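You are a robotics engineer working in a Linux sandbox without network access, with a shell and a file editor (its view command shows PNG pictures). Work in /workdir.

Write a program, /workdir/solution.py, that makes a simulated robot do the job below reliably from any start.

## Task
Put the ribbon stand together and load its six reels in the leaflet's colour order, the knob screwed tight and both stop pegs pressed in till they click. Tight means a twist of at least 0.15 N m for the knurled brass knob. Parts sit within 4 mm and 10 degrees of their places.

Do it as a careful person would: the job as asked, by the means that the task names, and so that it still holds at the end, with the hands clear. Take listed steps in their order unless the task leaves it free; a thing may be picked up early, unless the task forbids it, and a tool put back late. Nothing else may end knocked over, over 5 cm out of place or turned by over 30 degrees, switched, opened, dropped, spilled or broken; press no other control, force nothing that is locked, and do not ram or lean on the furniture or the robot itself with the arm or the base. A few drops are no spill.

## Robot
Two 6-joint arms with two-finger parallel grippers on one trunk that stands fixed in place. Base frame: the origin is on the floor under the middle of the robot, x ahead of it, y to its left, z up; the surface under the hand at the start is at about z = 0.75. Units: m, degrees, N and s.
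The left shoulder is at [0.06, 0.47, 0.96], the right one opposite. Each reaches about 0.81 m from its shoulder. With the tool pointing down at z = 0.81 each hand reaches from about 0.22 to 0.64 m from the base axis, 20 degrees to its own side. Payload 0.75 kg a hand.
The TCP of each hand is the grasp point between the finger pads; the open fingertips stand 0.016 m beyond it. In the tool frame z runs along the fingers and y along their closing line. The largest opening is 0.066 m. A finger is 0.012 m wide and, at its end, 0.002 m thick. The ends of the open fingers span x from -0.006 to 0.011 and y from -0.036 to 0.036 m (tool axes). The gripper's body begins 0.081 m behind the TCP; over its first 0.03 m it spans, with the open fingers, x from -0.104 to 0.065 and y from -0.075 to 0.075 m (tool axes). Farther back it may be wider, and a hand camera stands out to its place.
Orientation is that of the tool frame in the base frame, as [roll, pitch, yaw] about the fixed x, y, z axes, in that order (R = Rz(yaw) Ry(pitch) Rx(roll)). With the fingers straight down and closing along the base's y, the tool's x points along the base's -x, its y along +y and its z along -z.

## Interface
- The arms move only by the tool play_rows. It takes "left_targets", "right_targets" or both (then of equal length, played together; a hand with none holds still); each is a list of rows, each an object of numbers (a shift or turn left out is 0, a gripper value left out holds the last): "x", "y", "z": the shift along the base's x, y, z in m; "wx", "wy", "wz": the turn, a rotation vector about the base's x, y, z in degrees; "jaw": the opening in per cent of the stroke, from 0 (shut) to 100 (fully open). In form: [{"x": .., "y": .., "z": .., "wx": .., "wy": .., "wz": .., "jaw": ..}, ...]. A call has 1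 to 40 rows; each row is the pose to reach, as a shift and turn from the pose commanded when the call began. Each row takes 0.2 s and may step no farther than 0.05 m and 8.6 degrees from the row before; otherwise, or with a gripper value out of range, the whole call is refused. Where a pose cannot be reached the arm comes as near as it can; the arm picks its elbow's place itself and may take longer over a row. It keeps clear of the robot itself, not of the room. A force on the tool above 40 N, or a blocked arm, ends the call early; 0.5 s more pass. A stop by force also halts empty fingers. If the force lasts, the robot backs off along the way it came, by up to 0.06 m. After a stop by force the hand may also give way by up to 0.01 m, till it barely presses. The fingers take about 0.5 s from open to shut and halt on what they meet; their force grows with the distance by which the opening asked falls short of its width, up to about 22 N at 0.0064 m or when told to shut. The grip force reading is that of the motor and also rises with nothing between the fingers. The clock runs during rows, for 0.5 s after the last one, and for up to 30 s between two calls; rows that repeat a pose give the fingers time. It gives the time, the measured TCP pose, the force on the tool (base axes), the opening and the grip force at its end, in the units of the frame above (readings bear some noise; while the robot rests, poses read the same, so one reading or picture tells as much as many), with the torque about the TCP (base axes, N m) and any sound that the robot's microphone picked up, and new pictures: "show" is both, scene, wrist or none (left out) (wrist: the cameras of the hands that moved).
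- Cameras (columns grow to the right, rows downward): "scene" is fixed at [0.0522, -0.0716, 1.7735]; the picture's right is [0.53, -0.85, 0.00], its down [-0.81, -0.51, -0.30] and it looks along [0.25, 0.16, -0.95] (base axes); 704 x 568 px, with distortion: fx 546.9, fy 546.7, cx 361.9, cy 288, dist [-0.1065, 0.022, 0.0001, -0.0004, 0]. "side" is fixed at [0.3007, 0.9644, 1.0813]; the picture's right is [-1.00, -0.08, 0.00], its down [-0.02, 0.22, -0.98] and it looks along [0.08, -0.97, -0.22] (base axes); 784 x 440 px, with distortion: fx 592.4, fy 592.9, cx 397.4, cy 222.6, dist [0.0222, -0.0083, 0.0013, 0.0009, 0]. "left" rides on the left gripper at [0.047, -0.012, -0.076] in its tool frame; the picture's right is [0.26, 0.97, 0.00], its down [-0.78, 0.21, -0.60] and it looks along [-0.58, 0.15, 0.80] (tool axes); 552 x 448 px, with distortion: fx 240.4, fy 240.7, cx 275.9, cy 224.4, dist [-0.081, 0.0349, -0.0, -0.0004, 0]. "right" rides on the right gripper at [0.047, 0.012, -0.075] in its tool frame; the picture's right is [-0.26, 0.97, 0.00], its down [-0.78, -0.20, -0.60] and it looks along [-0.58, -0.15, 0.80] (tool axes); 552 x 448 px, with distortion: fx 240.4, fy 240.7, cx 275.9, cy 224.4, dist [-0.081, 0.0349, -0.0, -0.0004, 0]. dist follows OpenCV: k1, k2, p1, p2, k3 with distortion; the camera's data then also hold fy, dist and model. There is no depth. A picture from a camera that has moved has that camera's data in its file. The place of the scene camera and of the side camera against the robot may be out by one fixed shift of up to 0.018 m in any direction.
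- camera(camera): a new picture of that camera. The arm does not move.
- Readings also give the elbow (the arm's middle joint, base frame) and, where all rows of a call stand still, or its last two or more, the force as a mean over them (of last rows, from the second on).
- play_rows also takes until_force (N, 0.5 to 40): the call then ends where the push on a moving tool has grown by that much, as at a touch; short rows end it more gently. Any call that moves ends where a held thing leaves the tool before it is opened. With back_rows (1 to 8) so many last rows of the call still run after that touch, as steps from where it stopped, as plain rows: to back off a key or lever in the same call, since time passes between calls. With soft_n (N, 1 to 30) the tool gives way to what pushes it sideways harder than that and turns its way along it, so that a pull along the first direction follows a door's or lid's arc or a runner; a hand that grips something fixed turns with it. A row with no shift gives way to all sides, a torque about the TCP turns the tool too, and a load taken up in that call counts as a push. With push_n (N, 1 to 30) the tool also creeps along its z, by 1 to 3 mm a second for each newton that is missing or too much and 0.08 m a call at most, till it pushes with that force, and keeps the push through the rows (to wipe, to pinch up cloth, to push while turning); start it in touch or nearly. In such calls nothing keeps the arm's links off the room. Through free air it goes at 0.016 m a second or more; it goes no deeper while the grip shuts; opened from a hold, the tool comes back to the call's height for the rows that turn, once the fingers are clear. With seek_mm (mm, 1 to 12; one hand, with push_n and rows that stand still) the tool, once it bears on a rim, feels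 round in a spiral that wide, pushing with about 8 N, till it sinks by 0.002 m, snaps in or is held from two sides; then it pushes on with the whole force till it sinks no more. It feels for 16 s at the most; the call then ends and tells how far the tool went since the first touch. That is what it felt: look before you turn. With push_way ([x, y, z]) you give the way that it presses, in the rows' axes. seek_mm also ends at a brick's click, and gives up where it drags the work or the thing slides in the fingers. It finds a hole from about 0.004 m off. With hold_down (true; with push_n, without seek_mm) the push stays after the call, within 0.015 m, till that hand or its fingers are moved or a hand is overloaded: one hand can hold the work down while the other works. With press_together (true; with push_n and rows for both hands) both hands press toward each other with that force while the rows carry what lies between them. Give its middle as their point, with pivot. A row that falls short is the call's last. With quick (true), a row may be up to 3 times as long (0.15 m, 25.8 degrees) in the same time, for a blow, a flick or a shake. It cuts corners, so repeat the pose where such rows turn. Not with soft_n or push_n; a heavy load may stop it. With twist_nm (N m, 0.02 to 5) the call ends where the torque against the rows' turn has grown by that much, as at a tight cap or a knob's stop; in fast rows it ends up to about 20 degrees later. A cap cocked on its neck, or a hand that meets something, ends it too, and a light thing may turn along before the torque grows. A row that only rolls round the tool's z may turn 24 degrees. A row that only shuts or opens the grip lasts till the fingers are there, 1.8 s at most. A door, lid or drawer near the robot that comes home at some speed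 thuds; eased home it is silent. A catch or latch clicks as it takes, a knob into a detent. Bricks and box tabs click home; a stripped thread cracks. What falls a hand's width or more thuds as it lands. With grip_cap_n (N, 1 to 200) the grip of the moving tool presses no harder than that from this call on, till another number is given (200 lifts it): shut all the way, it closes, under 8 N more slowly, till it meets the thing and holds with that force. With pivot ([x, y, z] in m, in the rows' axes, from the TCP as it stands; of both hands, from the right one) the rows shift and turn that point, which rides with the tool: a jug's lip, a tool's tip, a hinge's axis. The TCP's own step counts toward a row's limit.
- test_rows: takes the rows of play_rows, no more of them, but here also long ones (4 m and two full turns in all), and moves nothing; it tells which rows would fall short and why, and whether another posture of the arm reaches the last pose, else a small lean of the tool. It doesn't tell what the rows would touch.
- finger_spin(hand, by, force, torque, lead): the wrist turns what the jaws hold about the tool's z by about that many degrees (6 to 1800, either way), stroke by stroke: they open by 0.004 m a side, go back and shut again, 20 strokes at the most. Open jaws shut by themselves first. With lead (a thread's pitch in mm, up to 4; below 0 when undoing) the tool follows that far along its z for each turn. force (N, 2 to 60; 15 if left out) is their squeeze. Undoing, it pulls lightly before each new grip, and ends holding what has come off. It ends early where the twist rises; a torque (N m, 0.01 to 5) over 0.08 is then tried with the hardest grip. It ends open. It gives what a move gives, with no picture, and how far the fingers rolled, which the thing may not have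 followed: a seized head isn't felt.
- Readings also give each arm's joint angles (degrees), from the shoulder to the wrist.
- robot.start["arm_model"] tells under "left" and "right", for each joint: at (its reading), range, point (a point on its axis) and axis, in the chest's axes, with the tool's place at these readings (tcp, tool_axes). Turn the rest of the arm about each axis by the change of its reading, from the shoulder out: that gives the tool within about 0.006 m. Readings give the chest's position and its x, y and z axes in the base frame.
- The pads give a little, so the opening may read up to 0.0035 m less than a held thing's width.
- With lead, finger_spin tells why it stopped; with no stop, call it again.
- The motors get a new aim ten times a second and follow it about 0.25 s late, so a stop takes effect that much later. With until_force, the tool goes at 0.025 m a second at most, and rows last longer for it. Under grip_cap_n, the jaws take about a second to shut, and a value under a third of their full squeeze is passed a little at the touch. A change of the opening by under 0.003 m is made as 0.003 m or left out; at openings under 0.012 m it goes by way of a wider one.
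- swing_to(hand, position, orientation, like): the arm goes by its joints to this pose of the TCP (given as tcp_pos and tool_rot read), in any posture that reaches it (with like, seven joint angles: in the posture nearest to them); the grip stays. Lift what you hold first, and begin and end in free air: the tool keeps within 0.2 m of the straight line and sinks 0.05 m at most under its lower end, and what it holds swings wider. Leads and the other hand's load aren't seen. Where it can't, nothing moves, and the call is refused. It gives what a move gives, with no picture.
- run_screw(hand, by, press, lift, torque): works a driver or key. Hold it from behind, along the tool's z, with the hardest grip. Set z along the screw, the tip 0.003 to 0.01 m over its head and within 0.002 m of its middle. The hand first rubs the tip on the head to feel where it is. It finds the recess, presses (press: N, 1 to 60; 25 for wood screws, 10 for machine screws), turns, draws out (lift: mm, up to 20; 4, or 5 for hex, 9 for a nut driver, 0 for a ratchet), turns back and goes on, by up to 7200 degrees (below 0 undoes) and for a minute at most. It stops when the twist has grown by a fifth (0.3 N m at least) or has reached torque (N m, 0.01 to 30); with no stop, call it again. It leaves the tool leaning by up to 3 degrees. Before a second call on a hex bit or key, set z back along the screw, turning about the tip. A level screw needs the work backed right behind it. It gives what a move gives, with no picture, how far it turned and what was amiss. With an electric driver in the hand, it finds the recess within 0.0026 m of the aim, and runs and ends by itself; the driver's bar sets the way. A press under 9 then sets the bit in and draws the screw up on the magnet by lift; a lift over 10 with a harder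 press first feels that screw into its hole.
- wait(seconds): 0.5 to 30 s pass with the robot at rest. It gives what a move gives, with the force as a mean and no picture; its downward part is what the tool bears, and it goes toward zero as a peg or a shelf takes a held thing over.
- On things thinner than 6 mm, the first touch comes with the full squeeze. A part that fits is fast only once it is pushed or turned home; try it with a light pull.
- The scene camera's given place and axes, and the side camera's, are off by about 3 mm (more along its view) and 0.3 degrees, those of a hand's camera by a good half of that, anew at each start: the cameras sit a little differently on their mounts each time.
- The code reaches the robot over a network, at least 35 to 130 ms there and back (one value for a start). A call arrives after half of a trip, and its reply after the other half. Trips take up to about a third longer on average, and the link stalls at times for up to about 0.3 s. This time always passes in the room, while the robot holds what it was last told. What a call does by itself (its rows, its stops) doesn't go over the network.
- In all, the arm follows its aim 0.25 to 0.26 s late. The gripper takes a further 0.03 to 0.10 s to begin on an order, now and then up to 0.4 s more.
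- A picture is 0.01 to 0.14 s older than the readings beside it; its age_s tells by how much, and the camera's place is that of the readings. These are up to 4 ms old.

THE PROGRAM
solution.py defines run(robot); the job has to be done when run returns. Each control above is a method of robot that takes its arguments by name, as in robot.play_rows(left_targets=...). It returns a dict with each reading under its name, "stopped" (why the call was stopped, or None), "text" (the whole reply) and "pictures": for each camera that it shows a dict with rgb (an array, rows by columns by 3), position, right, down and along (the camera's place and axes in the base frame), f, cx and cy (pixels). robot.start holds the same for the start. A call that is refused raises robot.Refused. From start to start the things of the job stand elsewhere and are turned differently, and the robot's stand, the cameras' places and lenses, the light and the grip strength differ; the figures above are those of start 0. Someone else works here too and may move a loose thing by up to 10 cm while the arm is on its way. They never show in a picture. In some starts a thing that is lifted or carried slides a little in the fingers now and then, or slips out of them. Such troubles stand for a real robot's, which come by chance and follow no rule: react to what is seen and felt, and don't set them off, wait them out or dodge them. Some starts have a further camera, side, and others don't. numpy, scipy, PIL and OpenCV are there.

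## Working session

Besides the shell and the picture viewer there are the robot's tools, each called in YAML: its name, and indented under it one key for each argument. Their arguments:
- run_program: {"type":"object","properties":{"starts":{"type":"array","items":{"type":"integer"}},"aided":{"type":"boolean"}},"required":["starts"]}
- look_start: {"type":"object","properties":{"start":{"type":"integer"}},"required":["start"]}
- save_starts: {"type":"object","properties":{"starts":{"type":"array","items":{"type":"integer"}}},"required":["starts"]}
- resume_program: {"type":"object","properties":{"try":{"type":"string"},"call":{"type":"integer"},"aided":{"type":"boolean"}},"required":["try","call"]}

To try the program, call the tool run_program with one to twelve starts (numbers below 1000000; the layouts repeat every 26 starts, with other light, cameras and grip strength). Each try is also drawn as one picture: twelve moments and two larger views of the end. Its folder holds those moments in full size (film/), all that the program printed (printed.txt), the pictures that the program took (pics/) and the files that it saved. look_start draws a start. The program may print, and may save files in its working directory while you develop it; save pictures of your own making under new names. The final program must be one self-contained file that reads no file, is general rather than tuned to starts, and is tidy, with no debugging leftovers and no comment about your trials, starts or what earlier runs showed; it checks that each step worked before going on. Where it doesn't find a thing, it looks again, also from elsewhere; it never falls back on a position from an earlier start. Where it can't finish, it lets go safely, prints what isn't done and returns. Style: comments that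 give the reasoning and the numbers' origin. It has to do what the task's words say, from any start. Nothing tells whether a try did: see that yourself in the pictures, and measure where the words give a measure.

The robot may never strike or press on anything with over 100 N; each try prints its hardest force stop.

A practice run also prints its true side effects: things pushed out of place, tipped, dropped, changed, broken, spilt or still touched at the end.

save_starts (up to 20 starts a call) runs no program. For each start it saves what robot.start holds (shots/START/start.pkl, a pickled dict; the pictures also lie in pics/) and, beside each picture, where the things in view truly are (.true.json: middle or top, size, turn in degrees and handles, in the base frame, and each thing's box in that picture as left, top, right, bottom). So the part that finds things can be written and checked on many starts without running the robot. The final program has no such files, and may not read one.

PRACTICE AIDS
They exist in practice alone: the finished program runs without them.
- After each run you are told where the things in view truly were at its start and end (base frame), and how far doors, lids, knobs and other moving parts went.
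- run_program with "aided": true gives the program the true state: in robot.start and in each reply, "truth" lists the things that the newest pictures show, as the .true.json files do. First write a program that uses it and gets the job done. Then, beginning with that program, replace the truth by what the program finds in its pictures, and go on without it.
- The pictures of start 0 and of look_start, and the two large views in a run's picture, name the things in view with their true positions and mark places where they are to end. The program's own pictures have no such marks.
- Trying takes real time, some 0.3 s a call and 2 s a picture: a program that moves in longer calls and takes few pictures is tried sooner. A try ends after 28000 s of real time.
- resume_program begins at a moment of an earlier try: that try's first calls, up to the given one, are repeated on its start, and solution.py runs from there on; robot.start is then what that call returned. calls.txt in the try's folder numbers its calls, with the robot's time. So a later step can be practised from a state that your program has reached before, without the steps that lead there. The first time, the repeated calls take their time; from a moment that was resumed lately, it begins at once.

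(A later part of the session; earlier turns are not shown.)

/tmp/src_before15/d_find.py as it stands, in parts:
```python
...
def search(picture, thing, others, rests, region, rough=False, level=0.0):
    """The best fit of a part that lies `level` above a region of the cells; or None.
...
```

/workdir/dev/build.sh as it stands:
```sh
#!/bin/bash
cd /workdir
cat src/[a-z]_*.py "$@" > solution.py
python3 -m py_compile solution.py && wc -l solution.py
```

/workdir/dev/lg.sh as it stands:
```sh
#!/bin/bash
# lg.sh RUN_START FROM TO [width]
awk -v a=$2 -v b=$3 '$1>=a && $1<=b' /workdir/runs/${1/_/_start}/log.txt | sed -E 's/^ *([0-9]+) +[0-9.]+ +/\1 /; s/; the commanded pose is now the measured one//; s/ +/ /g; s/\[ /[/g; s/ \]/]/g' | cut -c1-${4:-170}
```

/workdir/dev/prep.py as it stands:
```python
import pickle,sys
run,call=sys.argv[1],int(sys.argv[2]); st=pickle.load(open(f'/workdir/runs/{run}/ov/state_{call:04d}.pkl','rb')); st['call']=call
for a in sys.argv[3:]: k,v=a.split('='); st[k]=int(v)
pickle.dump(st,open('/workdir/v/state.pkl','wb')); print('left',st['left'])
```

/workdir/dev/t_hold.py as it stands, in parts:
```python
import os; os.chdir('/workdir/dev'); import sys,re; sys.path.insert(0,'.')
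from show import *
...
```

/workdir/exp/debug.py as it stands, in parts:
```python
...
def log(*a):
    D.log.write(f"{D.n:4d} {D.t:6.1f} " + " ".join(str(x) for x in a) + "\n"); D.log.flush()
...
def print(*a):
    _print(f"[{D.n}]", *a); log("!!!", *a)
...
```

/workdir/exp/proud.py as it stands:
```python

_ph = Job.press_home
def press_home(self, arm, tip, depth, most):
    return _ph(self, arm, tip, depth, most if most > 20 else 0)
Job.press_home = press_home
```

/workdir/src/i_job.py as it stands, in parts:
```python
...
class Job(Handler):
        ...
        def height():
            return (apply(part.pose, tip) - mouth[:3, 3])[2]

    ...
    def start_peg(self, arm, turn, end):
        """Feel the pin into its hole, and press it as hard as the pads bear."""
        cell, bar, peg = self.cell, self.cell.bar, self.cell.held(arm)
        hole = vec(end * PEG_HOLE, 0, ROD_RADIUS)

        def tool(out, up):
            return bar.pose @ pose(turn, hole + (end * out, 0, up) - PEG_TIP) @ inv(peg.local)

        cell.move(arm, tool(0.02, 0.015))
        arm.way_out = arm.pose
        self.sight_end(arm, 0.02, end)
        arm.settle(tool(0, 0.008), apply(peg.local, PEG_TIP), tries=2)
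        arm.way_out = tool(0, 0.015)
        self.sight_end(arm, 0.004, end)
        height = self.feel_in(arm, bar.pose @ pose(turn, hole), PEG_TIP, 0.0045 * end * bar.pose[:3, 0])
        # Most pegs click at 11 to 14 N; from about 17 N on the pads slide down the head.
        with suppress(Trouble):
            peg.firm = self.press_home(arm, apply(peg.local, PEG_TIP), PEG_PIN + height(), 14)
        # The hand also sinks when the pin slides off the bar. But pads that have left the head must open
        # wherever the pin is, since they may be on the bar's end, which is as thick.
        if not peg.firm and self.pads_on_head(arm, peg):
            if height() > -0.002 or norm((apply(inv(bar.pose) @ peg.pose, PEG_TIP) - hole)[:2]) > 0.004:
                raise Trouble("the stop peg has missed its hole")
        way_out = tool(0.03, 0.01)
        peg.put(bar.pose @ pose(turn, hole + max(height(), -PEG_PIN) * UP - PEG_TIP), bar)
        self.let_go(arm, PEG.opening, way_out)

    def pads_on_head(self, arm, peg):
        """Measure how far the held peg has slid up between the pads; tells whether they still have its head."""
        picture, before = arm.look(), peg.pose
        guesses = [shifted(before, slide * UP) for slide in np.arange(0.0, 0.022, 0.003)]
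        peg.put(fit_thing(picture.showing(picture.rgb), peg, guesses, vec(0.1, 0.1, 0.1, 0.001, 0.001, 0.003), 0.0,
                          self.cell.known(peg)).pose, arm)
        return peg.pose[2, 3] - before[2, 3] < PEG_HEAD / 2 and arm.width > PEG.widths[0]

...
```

resume_program:
  try: "058_start283"
  call: 622
  aided: true

```text
start 283: the program ran to its end; ended at 1590 s after 453 calls; force stops 0; side effects: none; picture: runs/063_start283/film.png
truly, at the start (base frame, m): ribbon stand base middle [0.425, 0.09, 0.82], turned -91.0 degrees; cross bar middle [0.216, 0.118, 0.758], turned -101.0 degrees; purple ribbon reel middle [0.301, 0.185, 0.762], turned -126.0 degrees; blue ribbon reel middle [0.336, 0.401, 0.762], turned 145.0 degrees; green ribbon reel middle [0.488, -0.069, 0.762], turned -148.0 degrees; yellow ribbon reel middle [0.313, 0.294, 0.762], turned 117.0 degrees; pink ribbon reel middle [0.265, -0.122, 0.762], turned 19.0 degrees; red ribbon reel middle [0.447, -0.177, 0.762], turned -9.0 degrees; knurled brass knob middle [0.406, -0.067, 0.758], turned 24.0 degrees; stop peg middle [0.284, -0.056, 0.756], turned 158.0 degrees; stop peg middle [0.207, -0.198, 0.756], turned -86.0 degrees; peg block middle [0.3, 0.025, 0.758], turned -90.0 degrees; spacer strip middle [0.32, -0.35, 0.754], turned -88.0 degrees; purple album page middle [0.495, -0.34, 0.77], turned -89.0 degrees; spacer strip middle [0.32, -0.403, 0.754], turned -91.0 degrees; ribbon stand leaflet middle [0.65, 0.112, 0.883], turned -89.0 degrees
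truly, at the end (base frame, m): ribbon stand base middle [0.428, 0.088, 0.82], turned -96.0 degrees; cross bar middle [0.428, 0.087, 0.873], turned 83.0 degrees; purple ribbon reel middle [0.438, 0.167, 0.871], turned -7.0 degrees; blue ribbon reel middle [0.435, 0.142, 0.871], turned 173.0 degrees; green ribbon reel middle [0.431, 0.115, 0.871], turned 86.0 degrees; yellow ribbon reel middle [0.425, 0.06, 0.872], turned 173.0 degrees; pink ribbon reel middle [0.422, 0.035, 0.872], turned 173.0 degrees; red ribbon reel middle [0.419, 0.009, 0.872], turned 173.0 degrees; knurled brass knob middle [0.428, 0.088, 0.889], turned -116.0 degrees; stop peg middle [0.44, 0.191, 0.881], turned 139.0 degrees; stop peg middle [0.43, 0.123, 0.781], turned 5.0 degrees; teal t-shirt middle [0.362, 0.552, 0.772], its own corners (two of the hem, then the upper outer ends) [[0.311, 0.545, 0.755], [0.33, 0.554, 0.752], [0.4, 0.495, 0.751], [0.278, 0.63, 0.751]], the middle of its top edge [0.41, 0.597, 0.752], 23% lying open; album back board middle [0.32, -0.65, 0.788], turned -90.0 degrees; spacer strip middle [0.32, -0.509, 0.754], turned -92.0 degrees; spacer strip middle [0.32, -0.456, 0.754], turned -89.0 degrees; white album page middle [0.495, -0.495, 0.77], turned -92.0 degrees
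[691] first stop peg: the stop peg is not in its hole
[788] first stop peg: the stop peg is not in its hole
[915] first stop peg: the stop peg is not in its hole
[994] first stop peg: the stop peg is not in its hole
[1068] second stop peg: the stand hems in the stop peg
[1069] second stop peg: no hand can get at the stop peg
[1070] second stop peg: no hand can get at the stop peg
[1071] second stop peg: no hand can get at the stop peg
[1072] second stop peg: no hand can get at the stop peg
[1073] second stop peg: no hand can get at the stop peg
[1074] second stop peg: no hand can get at the stop peg
Traceback (most recent call last):
  File "solution.py", line 2882, in run
    if steps: job.attempt(steps[0].name, partial(job.do, steps), st.get("tries", 7)); steps.pop(0)
              ~~~~~~~~~~~^^^^^^^^^^^^^^^^^^^^^^^^^^^^^^^^^^^^^^^^^^^^^^^^^^^^^^^^^^^
  File "solution.py", line 2693, in attempt
    raise Trouble(f"gave up at: {name}")
<run_path>.Trouble: gave up at: second stop peg

calls 1074 t 1538 cpu 98
```

```bash
cd /workdir; dev/lg.sh 063_283 640 795 200 | grep -v "settle\|fit watch\|measure_reels" | head -70; ls runs/063_start283/pics | grep png | sed -n 1,22p | tr '\n' ' '
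```

```text
644 jaw (0.0, 4) 0.0114
646 fit <genexpr> stop peg pic 646 share 0.94 n 49 off [0.3 0.4 2.] [-0. -0. 0.]
646 fit <genexpr> stop peg pic 646 share 0.94 n 49 off [0.3 0.4 2.] [-0. -0. 0.]
646 held stop peg 0.0114 [0.4 0.5 0.5] [-0. -0. 0.]
649 travel left 3 miss [-0.2 2.3 -1.3] q [5.8 33.6 105.2 84.4 81.6 42.5]
650 fit <genexpr> stop peg pic 650 share 0.96 n 33 off [0.4 1.6 1.3] [-0. 0. 0.]
650 fit <genexpr> stop peg pic 650 share 0.96 n 33 off [0.4 1.6 1.3] [-0. 0. 0.]
650 sight stop peg [-126.9 1.8 161.7] z[0.4 0. 57.3] x[-57.3 0.9 0.4] TRUE [-128. 2.6 156.] y177 t1 [307.5 -189.9 6.] y10 t90
654 fit <genexpr> stop peg pic 654 share 0.91 n 31 off [0.1 0.2 0.1] [-0. -0. -0.]
654 fit <genexpr> stop peg pic 654 share 0.91 n 31 off [0.1 0.2 0.1] [-0. -0. -0.]
654 sight stop peg [-104.7 1. 153.9] z[0.3 -0.5 57.3] x[-57.3 0.9 0.3] TRUE [-105.8 2. 150.] y177 t1 [307.5 -189.9 6.] y10 t90
666 felt True [-108.3 1.3 -1.3] F [-7.5 0.4 7.] 
672 felt True [-103.6 0.4 -1.8] F [-7.7 -0.1 4.6] 
673 pressed 6 [-103.8 -0.2 -3.5] F [4.7 -1.5 5.2] tq -0.11 w 11.4 0
674 home False 
675 fit pads_on_head stop peg pic 675 share 0.79 n 22 off [-0.1 -0.3 -0.5] [0. 0. -0.]
676 >> play_rows ['heard: thud']
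676 jaw (0.028,) 0.0283
678 travel left 1 miss [-0.2 0.5 -2.1] q [11.5 23.9 103.6 72.6 69.8 58.6]
691 felt False [-104.2 -0.2 11.4] F [-7. 2.5 2.3] 
691 !!! first stop peg: the stop peg is not in its hole
693 jaw (0.012,) 0.012
694 === STEP first stop peg cpu 5
695 travel left 1 miss [-1.8 -0.2 1.] q [-20.2 -15.4 100.2 0.2 85.1 -0.1]
696 find stop peg True [524.2 -68.7 756.4] 0 pic 696
696 survey []
696 PICK stop peg right tilt 20 cost 0.5 at [524.2 -68.7 756.4] final False
698 travel right 2 miss [-0.5 -0.6 -0.5] q [43.2 42.9 70.1 -6.8 47.6 20.5]
707 jaw (0.0, 4) 0.0114
709 fit <genexpr> stop peg pic 709 share 0.81 n 30 off [-0.5 -0.4 3.9] [-0. 0. 0.]
709 fit <genexpr> stop peg pic 709 share 0.81 n 30 off [-0.5 -0.4 3.9] [-0. 0. 0.]
709 held stop peg 0.0114 [-0.2 -0.3 -3.6] [0. -0.4 0.]
709 PUT stop peg [290. -75. 756.5] 0
711 travel right 2 miss [0.3 -1.4 -2.3] q [52.3 28.7 100.6 24.7 45.8 -81.5]
712 fit <genexpr> stop peg pic 712 share 0.74 n 43 off [-0. 0.1 -0.1] [-0. -0. 0.]
712 fit <genexpr> stop peg pic 712 share 0.75 n 43 off [-0.1 0.1 -0.1] [-0. -0. 0.]
716 jaw (0.0254,) 0.0255
719 travel right 2 miss [-2.3 -0.2 -0.4] q [-20. -15.2 100.2 -0.2 85.3 0.1]
720 survey []
720 PICK stop peg left tilt 20 cost 0.1 at [288.6 -76.1 756.5] final True
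722 travel left 2 miss [-1.8 0.6 0.] q [67.6 38.4 78.3 -1.5 44.3 11.9]
734 jaw (0.0, 4) 0.0116
736 fit <genexpr> stop peg pic 736 share 0.83 n 43 off [-0.4 1.5 2.4] [-0. -0. 0.]
736 fit <genexpr> stop peg pic 736 share 0.83 n 43 off [-0.4 1.5 2.4] [-0. -0. 0.]
736 held stop peg 0.0116 [2. 0.4 -0.3] [-0. -0.1 -0.]
739 travel left 3 miss [-0.3 0.3 -0.2] q [7.1 29.3 105.3 78.9 75.8 48.]
740 fit <genexpr> stop peg pic 740 share 0.97 n 33 off [0.3 1.2 1.3] [-0. 0. 0.]
740 fit <genexpr> stop peg pic 740 share 0.97 n 33 off [0.3 1.2 1.2] [-0. 0. 0.]
740 sight stop peg [-125.4 1.6 164.5] z[0.3 0. 57.3] x[-57.3 0.9 0.3] TRUE [-125.9 1.9 160.] y-48 t1 [307.5 -189.9 6.] y10 t90
746 fit <genexpr> stop peg pic 746 share 0.85 n 30 off [0.1 0.3 0.2] [-0. -0. -0.]
746 fit <genexpr> stop peg pic 746 share 0.85 n 30 off [0.1 0.3 0.2] [-0. -0. -0.]
746 sight stop peg [-103.6 0.6 153.8] z[0.1 0.1 57.3] x[-57.3 0.5 0.1] TRUE [-104.7 1.1 150.] y-47 t1 [307.5 -189.9 6.] y10 t90
758 felt True [-108. 1.1 -1.4] F [-5.1 3. 7.1] 
771 felt True [-103.3 -0.2 -3.2] F [-9.7 2.7 5.1] 
772 home False 
773 fit pads_on_head stop peg pic 773 share 0.81 n 21 off [0. 0. -0.] [0. 0. 0.]
774 jaw (0.028,) 0.0276
776 travel left 1 miss [0.5 -0.2 -1.7] q [11.4 24.1 103.2 72.5 70.1 58.6]
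783 >> swing_to ['heard: thud']
788 felt False [-105.2 1.5 9.1] F [-8.8 2.1 0.9] 
788 !!! first stop peg: the stop peg is not in its hole
790 jaw (0.012,) 0.012
791 === STEP first stop peg cpu 16
792 travel left 1 miss [-0.3 -0.3 4.] q [-20. -15.3 99.5 0.1 85.3 -0.]
793 find stop peg False 0 pic 793
793 survey ['stop peg unknown']
793 PICK stop peg right tilt 20 cost 3.1 at [205.4 -204.5 756.5] final False
1004_left.png 1026_left.png 1030_left.png 1053_scene.png 1055_left.png 1059_left.png 1067_left.png 1071_left.png 1077_left.png 1097_left.png 1101_left.png 1123_scene.png 1124_scene.png 1125_scene.png 1126_scene.png 1127_scene.png 1128_scene.png 1129_scene.png 1130_scene.png 674_left.png 675_right.png 678_scene.png 
```

```bash
cd /workdir; python3 - <<'E'
import re,glob
for f in sorted(glob.glob('runs/05[3578]_*/log.txt')):
    on=False; seq=[]; out=[]
    for l in open(f):
        if "=== STEP" in l: on="stop peg" in l
        if not on: continue
        m=re.search(r"pressed (\d+) \[\s*(\S+)\s+(\S+)\s+(\S+)\s*\]",l)
        if m: seq.append((int(m.group(1)),float(m.group(4))))
        if "felt" in l: seq=[]
        m=re.search(r"home (\w+)",l)
        if m:
            d={}; 
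            for k,z in seq: d[k]=z
            out.append(m.group(1)[0]+":"+" ".join(f"{k}={z:.0f}" for k,z in d.items())); seq=[]
    print(f[5:17]," | ".join(out))
E
```

```text
053_start208 T:6=-3 8=-7 11=-11 | T:6=-4 8=-4 11=-7 14=-11
053_start209 T:6=-4 8=-5 11=-7 14=-11 | T:6=-4 8=-5 11=-11
053_start211 T:6=-4 8=-5 11=-7 14=-12 | T:8=-6 11=-12
053_start213 T:8=-6 11=-8 14=-12 | T:8=-6 11=-7 14=-12
053_start215 T:6=-4 8=-6 11=-7 14=-11 | T:6=-4 8=-7 11=-12
053_start218 T:6=-3 8=-4 11=-7 14=-12 | T:6=-5 8=-6 11=-11
053_start220 T:6=-2 9=-4 8=-4 11=-7 14=-8 17=-23 | T:8=-6 11=-7 14=-10
053_start222 T:8=-5 11=-7 14=-11 | T:8=-6 11=-11
053_start226 T:8=-6 11=-7 14=-11 | T:6=-2 9=-5 8=-5 11=-7 14=-12
053_start231 T:6=-4 8=-6 11=-7 14=-12
053_start232 T:8=-6 11=-11 | T:8=-6 11=-7 14=-11
053_start233 T:6=-3 9=-4 8=-4 11=-8 14=-12 | T:6=-3 9=-4 8=-6 11=-8 14=-14
055_start236 T:8=-6 11=-7 14=-10 | T:6=-3 8=-7 11=-7 14=-12
055_start238 F:8=-11 11=-11 14=-11 17=-11 20=-11 | F:8=17 11=16 14=16 17=16 20=16 23=16 26=16 | F:8=16 11=16 14=16 17=16 20=16 23=16 26=16 | F:8=16 11=16 14=16 17=16 20=16 23=16 26=16 | F:8=16 11=16 14=16 17=16 20=16 23=16 26=16 | F:8=17 11=17 14=17 17=16 20=16 23=16 26=16 | F:8=16 11=16 14=16 17=16 20=16 23=16 26=16
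055_start240 T:6=-4 8=-6 11=-7 14=-12 | T:6=-5 8=-5 11=-10
055_start242 T:8=-6 11=-7 14=-11 | T:6=-2 9=-5 8=-7 11=-11
055_start243 T:6=-3 8=-6 11=-7 14=-12 | T:6=-3 9=-5 8=-6 11=-12
055_start245 T:6=-2 9=-3 8=-4 11=-8 14=-12 | T:8=-6 11=-7 14=-11
055_start247 T:8=-5 11=-10 | T:6=-3 8=-7 11=-10
055_start249 T:6=-3 8=-6 11=-11 | T:8=-6 11=-7 14=-13
055_start250 T:6=-3 8=-5 11=-7 14=-12
055_start251 T:6=-3 8=-6 11=-8 14=-12 | T:8=-7 11=-7 14=-12
055_start253 F:8=-11 11=-11 14=-11 17=-12 20=-12 | F:8=16 11=16 14=16 17=16 20=16 23=16 26=16 | F:8=16 11=16 14=16 17=16 20=16 23=16 26=15 | F:8=16 11=16 14=16 17=16 20=16 23=16 26=15 | F:8=17 11=17 14=16 17=16 20=16 23=16 26=16 | F:8=15 11=15 14=15 17=15 20=15 23=15 26=15 | F:8=16 11=16 14=16 17=16 20=16 23=16 26=15 | F:8=16 11=16 14=15 17=15 20=15 23=15 26=15
055_start257 T:6=-4 8=-6 11=-7 14=-11 | T:6=-3 9=-4 8=-5 11=-11
057_start300 
057_start309 T:8=-5 11=-7 14=-11 | T:6=-3 8=-3 11=-8 14=-12
058_start283 T:8=-7 11=-7 14=-11 | T:6=-3 8=-5 11=-7 14=-12
058_start284 T:8=-6 11=-10 | T:6=-3 8=-6 11=-11
058_start285 T:6=-3 8=-7 11=-11 | T:8=-5 11=-6 14=-10
058_start286 T:6=-5 8=-7 11=-7 14=-11 | T:8=-6 11=-7 14=-11
058_start300 T:8=-6 11=-7 14=-11 | T:8=-6 11=-11
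058_start309 T:6=-3 8=-6 11=-10 | T:6=-2 9=-5 8=-6 11=-12
```

```bash
cd /workdir; python3 - <<'E'
import sys
sys.path.insert(0,'/workdir/dev'); from sub import sub
sub('src/i_job.py','''        # The hand also sinks when the pin slides off the bar. But pads that have left the head must open
        # wherever the pin is, since they may be on the bar's end, which is as thick.
        if not peg.firm and self.pads_on_head(arm, peg):
            if height() > -0.002 or''','''        # A pin that is under 5 mm in would fall out, and the hand also sinks when the pin slides off the bar.
        # But pads that have left the head must open anyhow, since they may be on the bar's end, which is as thick.
        if not peg.firm and self.pads_on_head(arm, peg):
            if height() > -0.005 or''')
E
sed -i 's/else 0)/else 8)/' exp/proud.py; dev/build.sh exp/debug.py exp/proud.py;  python3 dev/prep.py 058_start283 622
```

```text
2897 solution.py
left 3
```

resume_program:
  try: "058_start283"
  call: 622
  aided: true

```text
start 283: the program ran to its end; ended at 1332 s after 299 calls; force stops 0; side effects: none; picture: runs/064_start283/film.png
truly, at the start (base frame, m): ribbon stand base middle [0.425, 0.09, 0.82], turned -91.0 degrees; cross bar middle [0.216, 0.118, 0.758], turned -101.0 degrees; purple ribbon reel middle [0.301, 0.185, 0.762], turned -126.0 degrees; blue ribbon reel middle [0.336, 0.401, 0.762], turned 145.0 degrees; green ribbon reel middle [0.488, -0.069, 0.762], turned -148.0 degrees; yellow ribbon reel middle [0.313, 0.294, 0.762], turned 117.0 degrees; pink ribbon reel middle [0.265, -0.122, 0.762], turned 19.0 degrees; red ribbon reel middle [0.447, -0.177, 0.762], turned -9.0 degrees; knurled brass knob middle [0.406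, -0.067, 0.758], turned 24.0 degrees; stop peg middle [0.284, -0.056, 0.756], turned 158.0 degrees; stop peg middle [0.207, -0.198, 0.756], turned -86.0 degrees; peg block middle [0.3, 0.025, 0.758], turned -90.0 degrees; spacer strip middle [0.32, -0.35, 0.754], turned -88.0 degrees; purple album page middle [0.495, -0.34, 0.77], turned -89.0 degrees; spacer strip middle [0.32, -0.403, 0.754], turned -91.0 degrees; ribbon stand leaflet middle [0.65, 0.112, 0.883], turned -89.0 degrees
truly, at the end (base frame, m): ribbon stand base middle [0.428, 0.088, 0.82], turned -96.0 degrees; cross bar middle [0.428, 0.087, 0.873], turned 83.0 degrees; purple ribbon reel middle [0.438, 0.167, 0.871], turned -7.0 degrees; blue ribbon reel middle [0.435, 0.141, 0.871], turned 173.0 degrees; green ribbon reel middle [0.432, 0.115, 0.871], turned 66.0 degrees; yellow ribbon reel middle [0.425, 0.059, 0.872], turned 173.0 degrees; pink ribbon reel middle [0.422, 0.034, 0.872], turned 173.0 degrees; red ribbon reel middle [0.419, 0.008, 0.872], turned -154.0 degrees; knurled brass knob middle [0.428, 0.088, 0.889], turned -116.0 degrees; stop peg middle [0.441, 0.19, 0.881], turned 85.0 degrees; stop peg middle [0.416, -0.016, 0.881], turned -70.0 degrees; teal t-shirt middle [0.362, 0.552, 0.772], its own corners (two of the hem, then the upper outer ends) [[0.311, 0.545, 0.755], [0.33, 0.554, 0.752], [0.4, 0.495, 0.751], [0.278, 0.63, 0.751]], the middle of its top edge [0.41, 0.597, 0.752], 23% lying open; album back board middle [0.32, -0.65, 0.788], turned -90.0 degrees; spacer strip middle [0.32, -0.509, 0.754], turned -92.0 degrees; spacer strip middle [0.32, -0.456, 0.754], turned -89.0 degrees; blue album page middle [0.495, -0.65, 0.77], turned -88.0 degrees
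[768] second stop peg: the stop peg has missed its hole
[831] second stop peg: the stop peg has missed its hole
calls 920 t 1331 cpu 18
```

```bash
cd /workdir; grep -E "STEP|felt|pressed|home|!!!|>>|settle False|pads_on|END" runs/064_start283/log.txt | cut -c1-150
```

```text
 625    0.0 === STEP first stop peg cpu 0
 643  976.5   settle False 6 [-0.2 -0.7  2. ] 0.1 q [69.  52.  63.8 -8.  57.4 53.9]
 664 1003.7   felt True [-108.6    1.4   -1.8] F [-8.7  0.1  5.1] 
 671 1009.9   felt True [-103.6    0.3   -0.9] F [-9.3  2.8  7. ] 
 672 1010.7   pressed 6 [-103.8   -0.2   -2.4] F [ 3.3 -1.4  5.7] tq -0.1 w 11.4 0
 673 1011.5   pressed 6 [-103.8   -0.2   -2.7] F [ 3.1 -2.1  6.1] tq -0.14 w 11.4 0
 674 1012.3   pressed 9 [-104.    -0.2   -5.7] F [ 0.9 -3.1  6.7] tq -0.04 w 11.4 0
 675 1013.1   pressed 8 [-103.9   -0.1   -5.8] F [ 0.2 -2.9  8.8] tq -0.03 w 11.4 0
 676 1014.0   home False 
 677 1014.0     fit pads_on_head stop peg pic 677 share 0.93 n 22 off [-0.1 -0.5 -0.8] [ 0.  0. -0.]
 692 1029.0   felt True [-103.5    2.1   20.8] F [-7.1  1.9  4.6] 
 693 1029.9   pressed 8 [-103.8    1.6   20.6] F [-2.7  0.2  8.7] tq 0.09 w 0.0 0
 694 1030.7   pressed 11 [-104.5    0.7   19.5] F [ 1.3  0.2 10.6] tq -0.11 w 0.0 0
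 695 1031.5   >> swing_to ['heard: snap']
 695 1031.5   pressed 11 [-105.4   -0.7   15.7] F [0.9 0.1 8.7] tq -0.06 w 0.0 1
 696 1032.3   home True 
 697 1033.9 === STEP second stop peg cpu 5
 711 1055.4   settle False 6 [2.  1.4 3.1] 0.5 q [ 46.   33.6 111.6  24.9  62.9  28.8]
 757 1123.3   felt True [108.1   0.2   0.3] F [-6.1 -4.7  4.4] 
 763 1128.7   felt True [103.7   0.2  -1. ] F [-9.1 -7.6  6.8] 
 764 1129.5   pressed 6 [104.1   0.1  -2.9] F [2.7 2.6 5.6] tq 0.11 w 11.6 1
 765 1130.3   pressed 6 [104.2   0.1  -3.1] F [2.4 3.9 6.5] tq 0.11 w 11.6 1
 766 1131.1   pressed 8 [104.3  -0.1  -3.4] F [1.5 3.4 9.4] tq -0.12 w 11.6 1
 767 1131.9   home False 
 768 1131.9     fit pads_on_head stop peg pic 768 share 0.86 n 21 off [ 0.  -0.2  0.4] [-0.  0.  0.]
 768 1131.9 !!! second stop peg: the stop peg has missed its hole
 770 1134.3 === STEP second stop peg cpu 10
 807 1198.6   settle False 5 [-0.7  0.1 -0.6] 0.3 q [ 38.1  31.7 104.2 109.4  44.7  47.5]
 816 1205.7   felt True [108.2   0.4   1.6] F [-7.1 -4.9  4.8] 
 827 1215.3   felt True [103.1   0.1  -3.9] F [-9.5 -7.5  7.6] 
 828 1216.1   pressed 8 [103.2   0.1  -5.7] F [2.  2.4 7.1] tq 0.19 w 11.4 1
 829 1216.9   pressed 8 [103.2   0.1  -6.1] F [1.3 1.9 8. ] tq 0.18 w 11.4 1
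 830 1217.7   home False 
 831 1217.7     fit pads_on_head stop peg pic 831 share 0.92 n 22 off [ 0.1 -1.1  1.5] [-0.  0.  0.]
 831 1217.7 !!! second stop peg: the stop peg has missed its hole
 833 1220.1 === STEP second stop peg cpu 14
 880 1291.4   felt True [107.8   0.7   0.6] F [-7.7 -5.   4.4] 
 886 1296.8   felt True [103.5  -0.2  -1.7] F [-6.9 -5.5  4.8] 
 887 1297.6   pressed 6 [103.8  -0.2  -2.8] F [2.  2.7 6.1] tq -0.01 w 11.6 1
 888 1298.4   pressed 6 [103.6  -0.   -3.4] F [1.5 2.9 5.1] tq 0.07 w 11.6 1
 889 1299.2   pressed 8 [103.6  -0.3  -4.7] F [1.8 3.9 6.4] tq 0.15 w 11.6 1
 890 1300.0   pressed 8 [103.6  -0.   -5.6] F [1.3 3.  9.1] tq 0.06 w 11.6 1
 891 1300.8   pressed 8 [103.7  -0.   -5.9] F [1.8 1.9 7.5] tq 0.22 w 11.6 1
 892 1301.6   home False 
 893 1301.6     fit pads_on_head stop peg pic 893 share 0.96 n 23 off [ 0.  -0.4  0.5] [-0.  0. -0.]
 908 1317.4   settle False 11 [-0.6 -0.1 -0.6] 0.1 q [ 38.8  27.6 102.1  93.3  37.6  63.9]
 911 1319.8   felt True [103.8  -0.2  21.9] F [-7.3 -4.6  3.7] 
 912 1320.6   pressed 8 [104.    0.   21.3] F [ 1.4 -0.6  9.1] tq 0.19 w 0.0 1
 913 1321.4   pressed 11 [104.7  -0.1  20. ] F [-0.6  0.  11.4] tq -0.23 w 0.0 1
 914 1322.2   >> swing_to ['heard: snap']
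 914 1322.2   pressed 11 [105.6  -0.3  16.1] F [2.  0.4 9.6] tq 0.18 w 0.0 2
 915 1323.0   home True 
 916 1324.6 === STEP checking the reels' places cpu 17
 920 1331.2 END [np.float64(-80.6), np.float64(-54.5), np.float64(-28.3), np.float64(28.2), np.float64(53.3), np.float64(79.5)] [array([-103.8,    0.4
```

```bash
cd /workdir; dev/build.sh; cp solution.py /tmp/final_b.py; python3 -m pyflakes solution.py 2>/dev/null | head; awk 'length>120' solution.py | wc -l
```

```text
2744 solution.py
0
```

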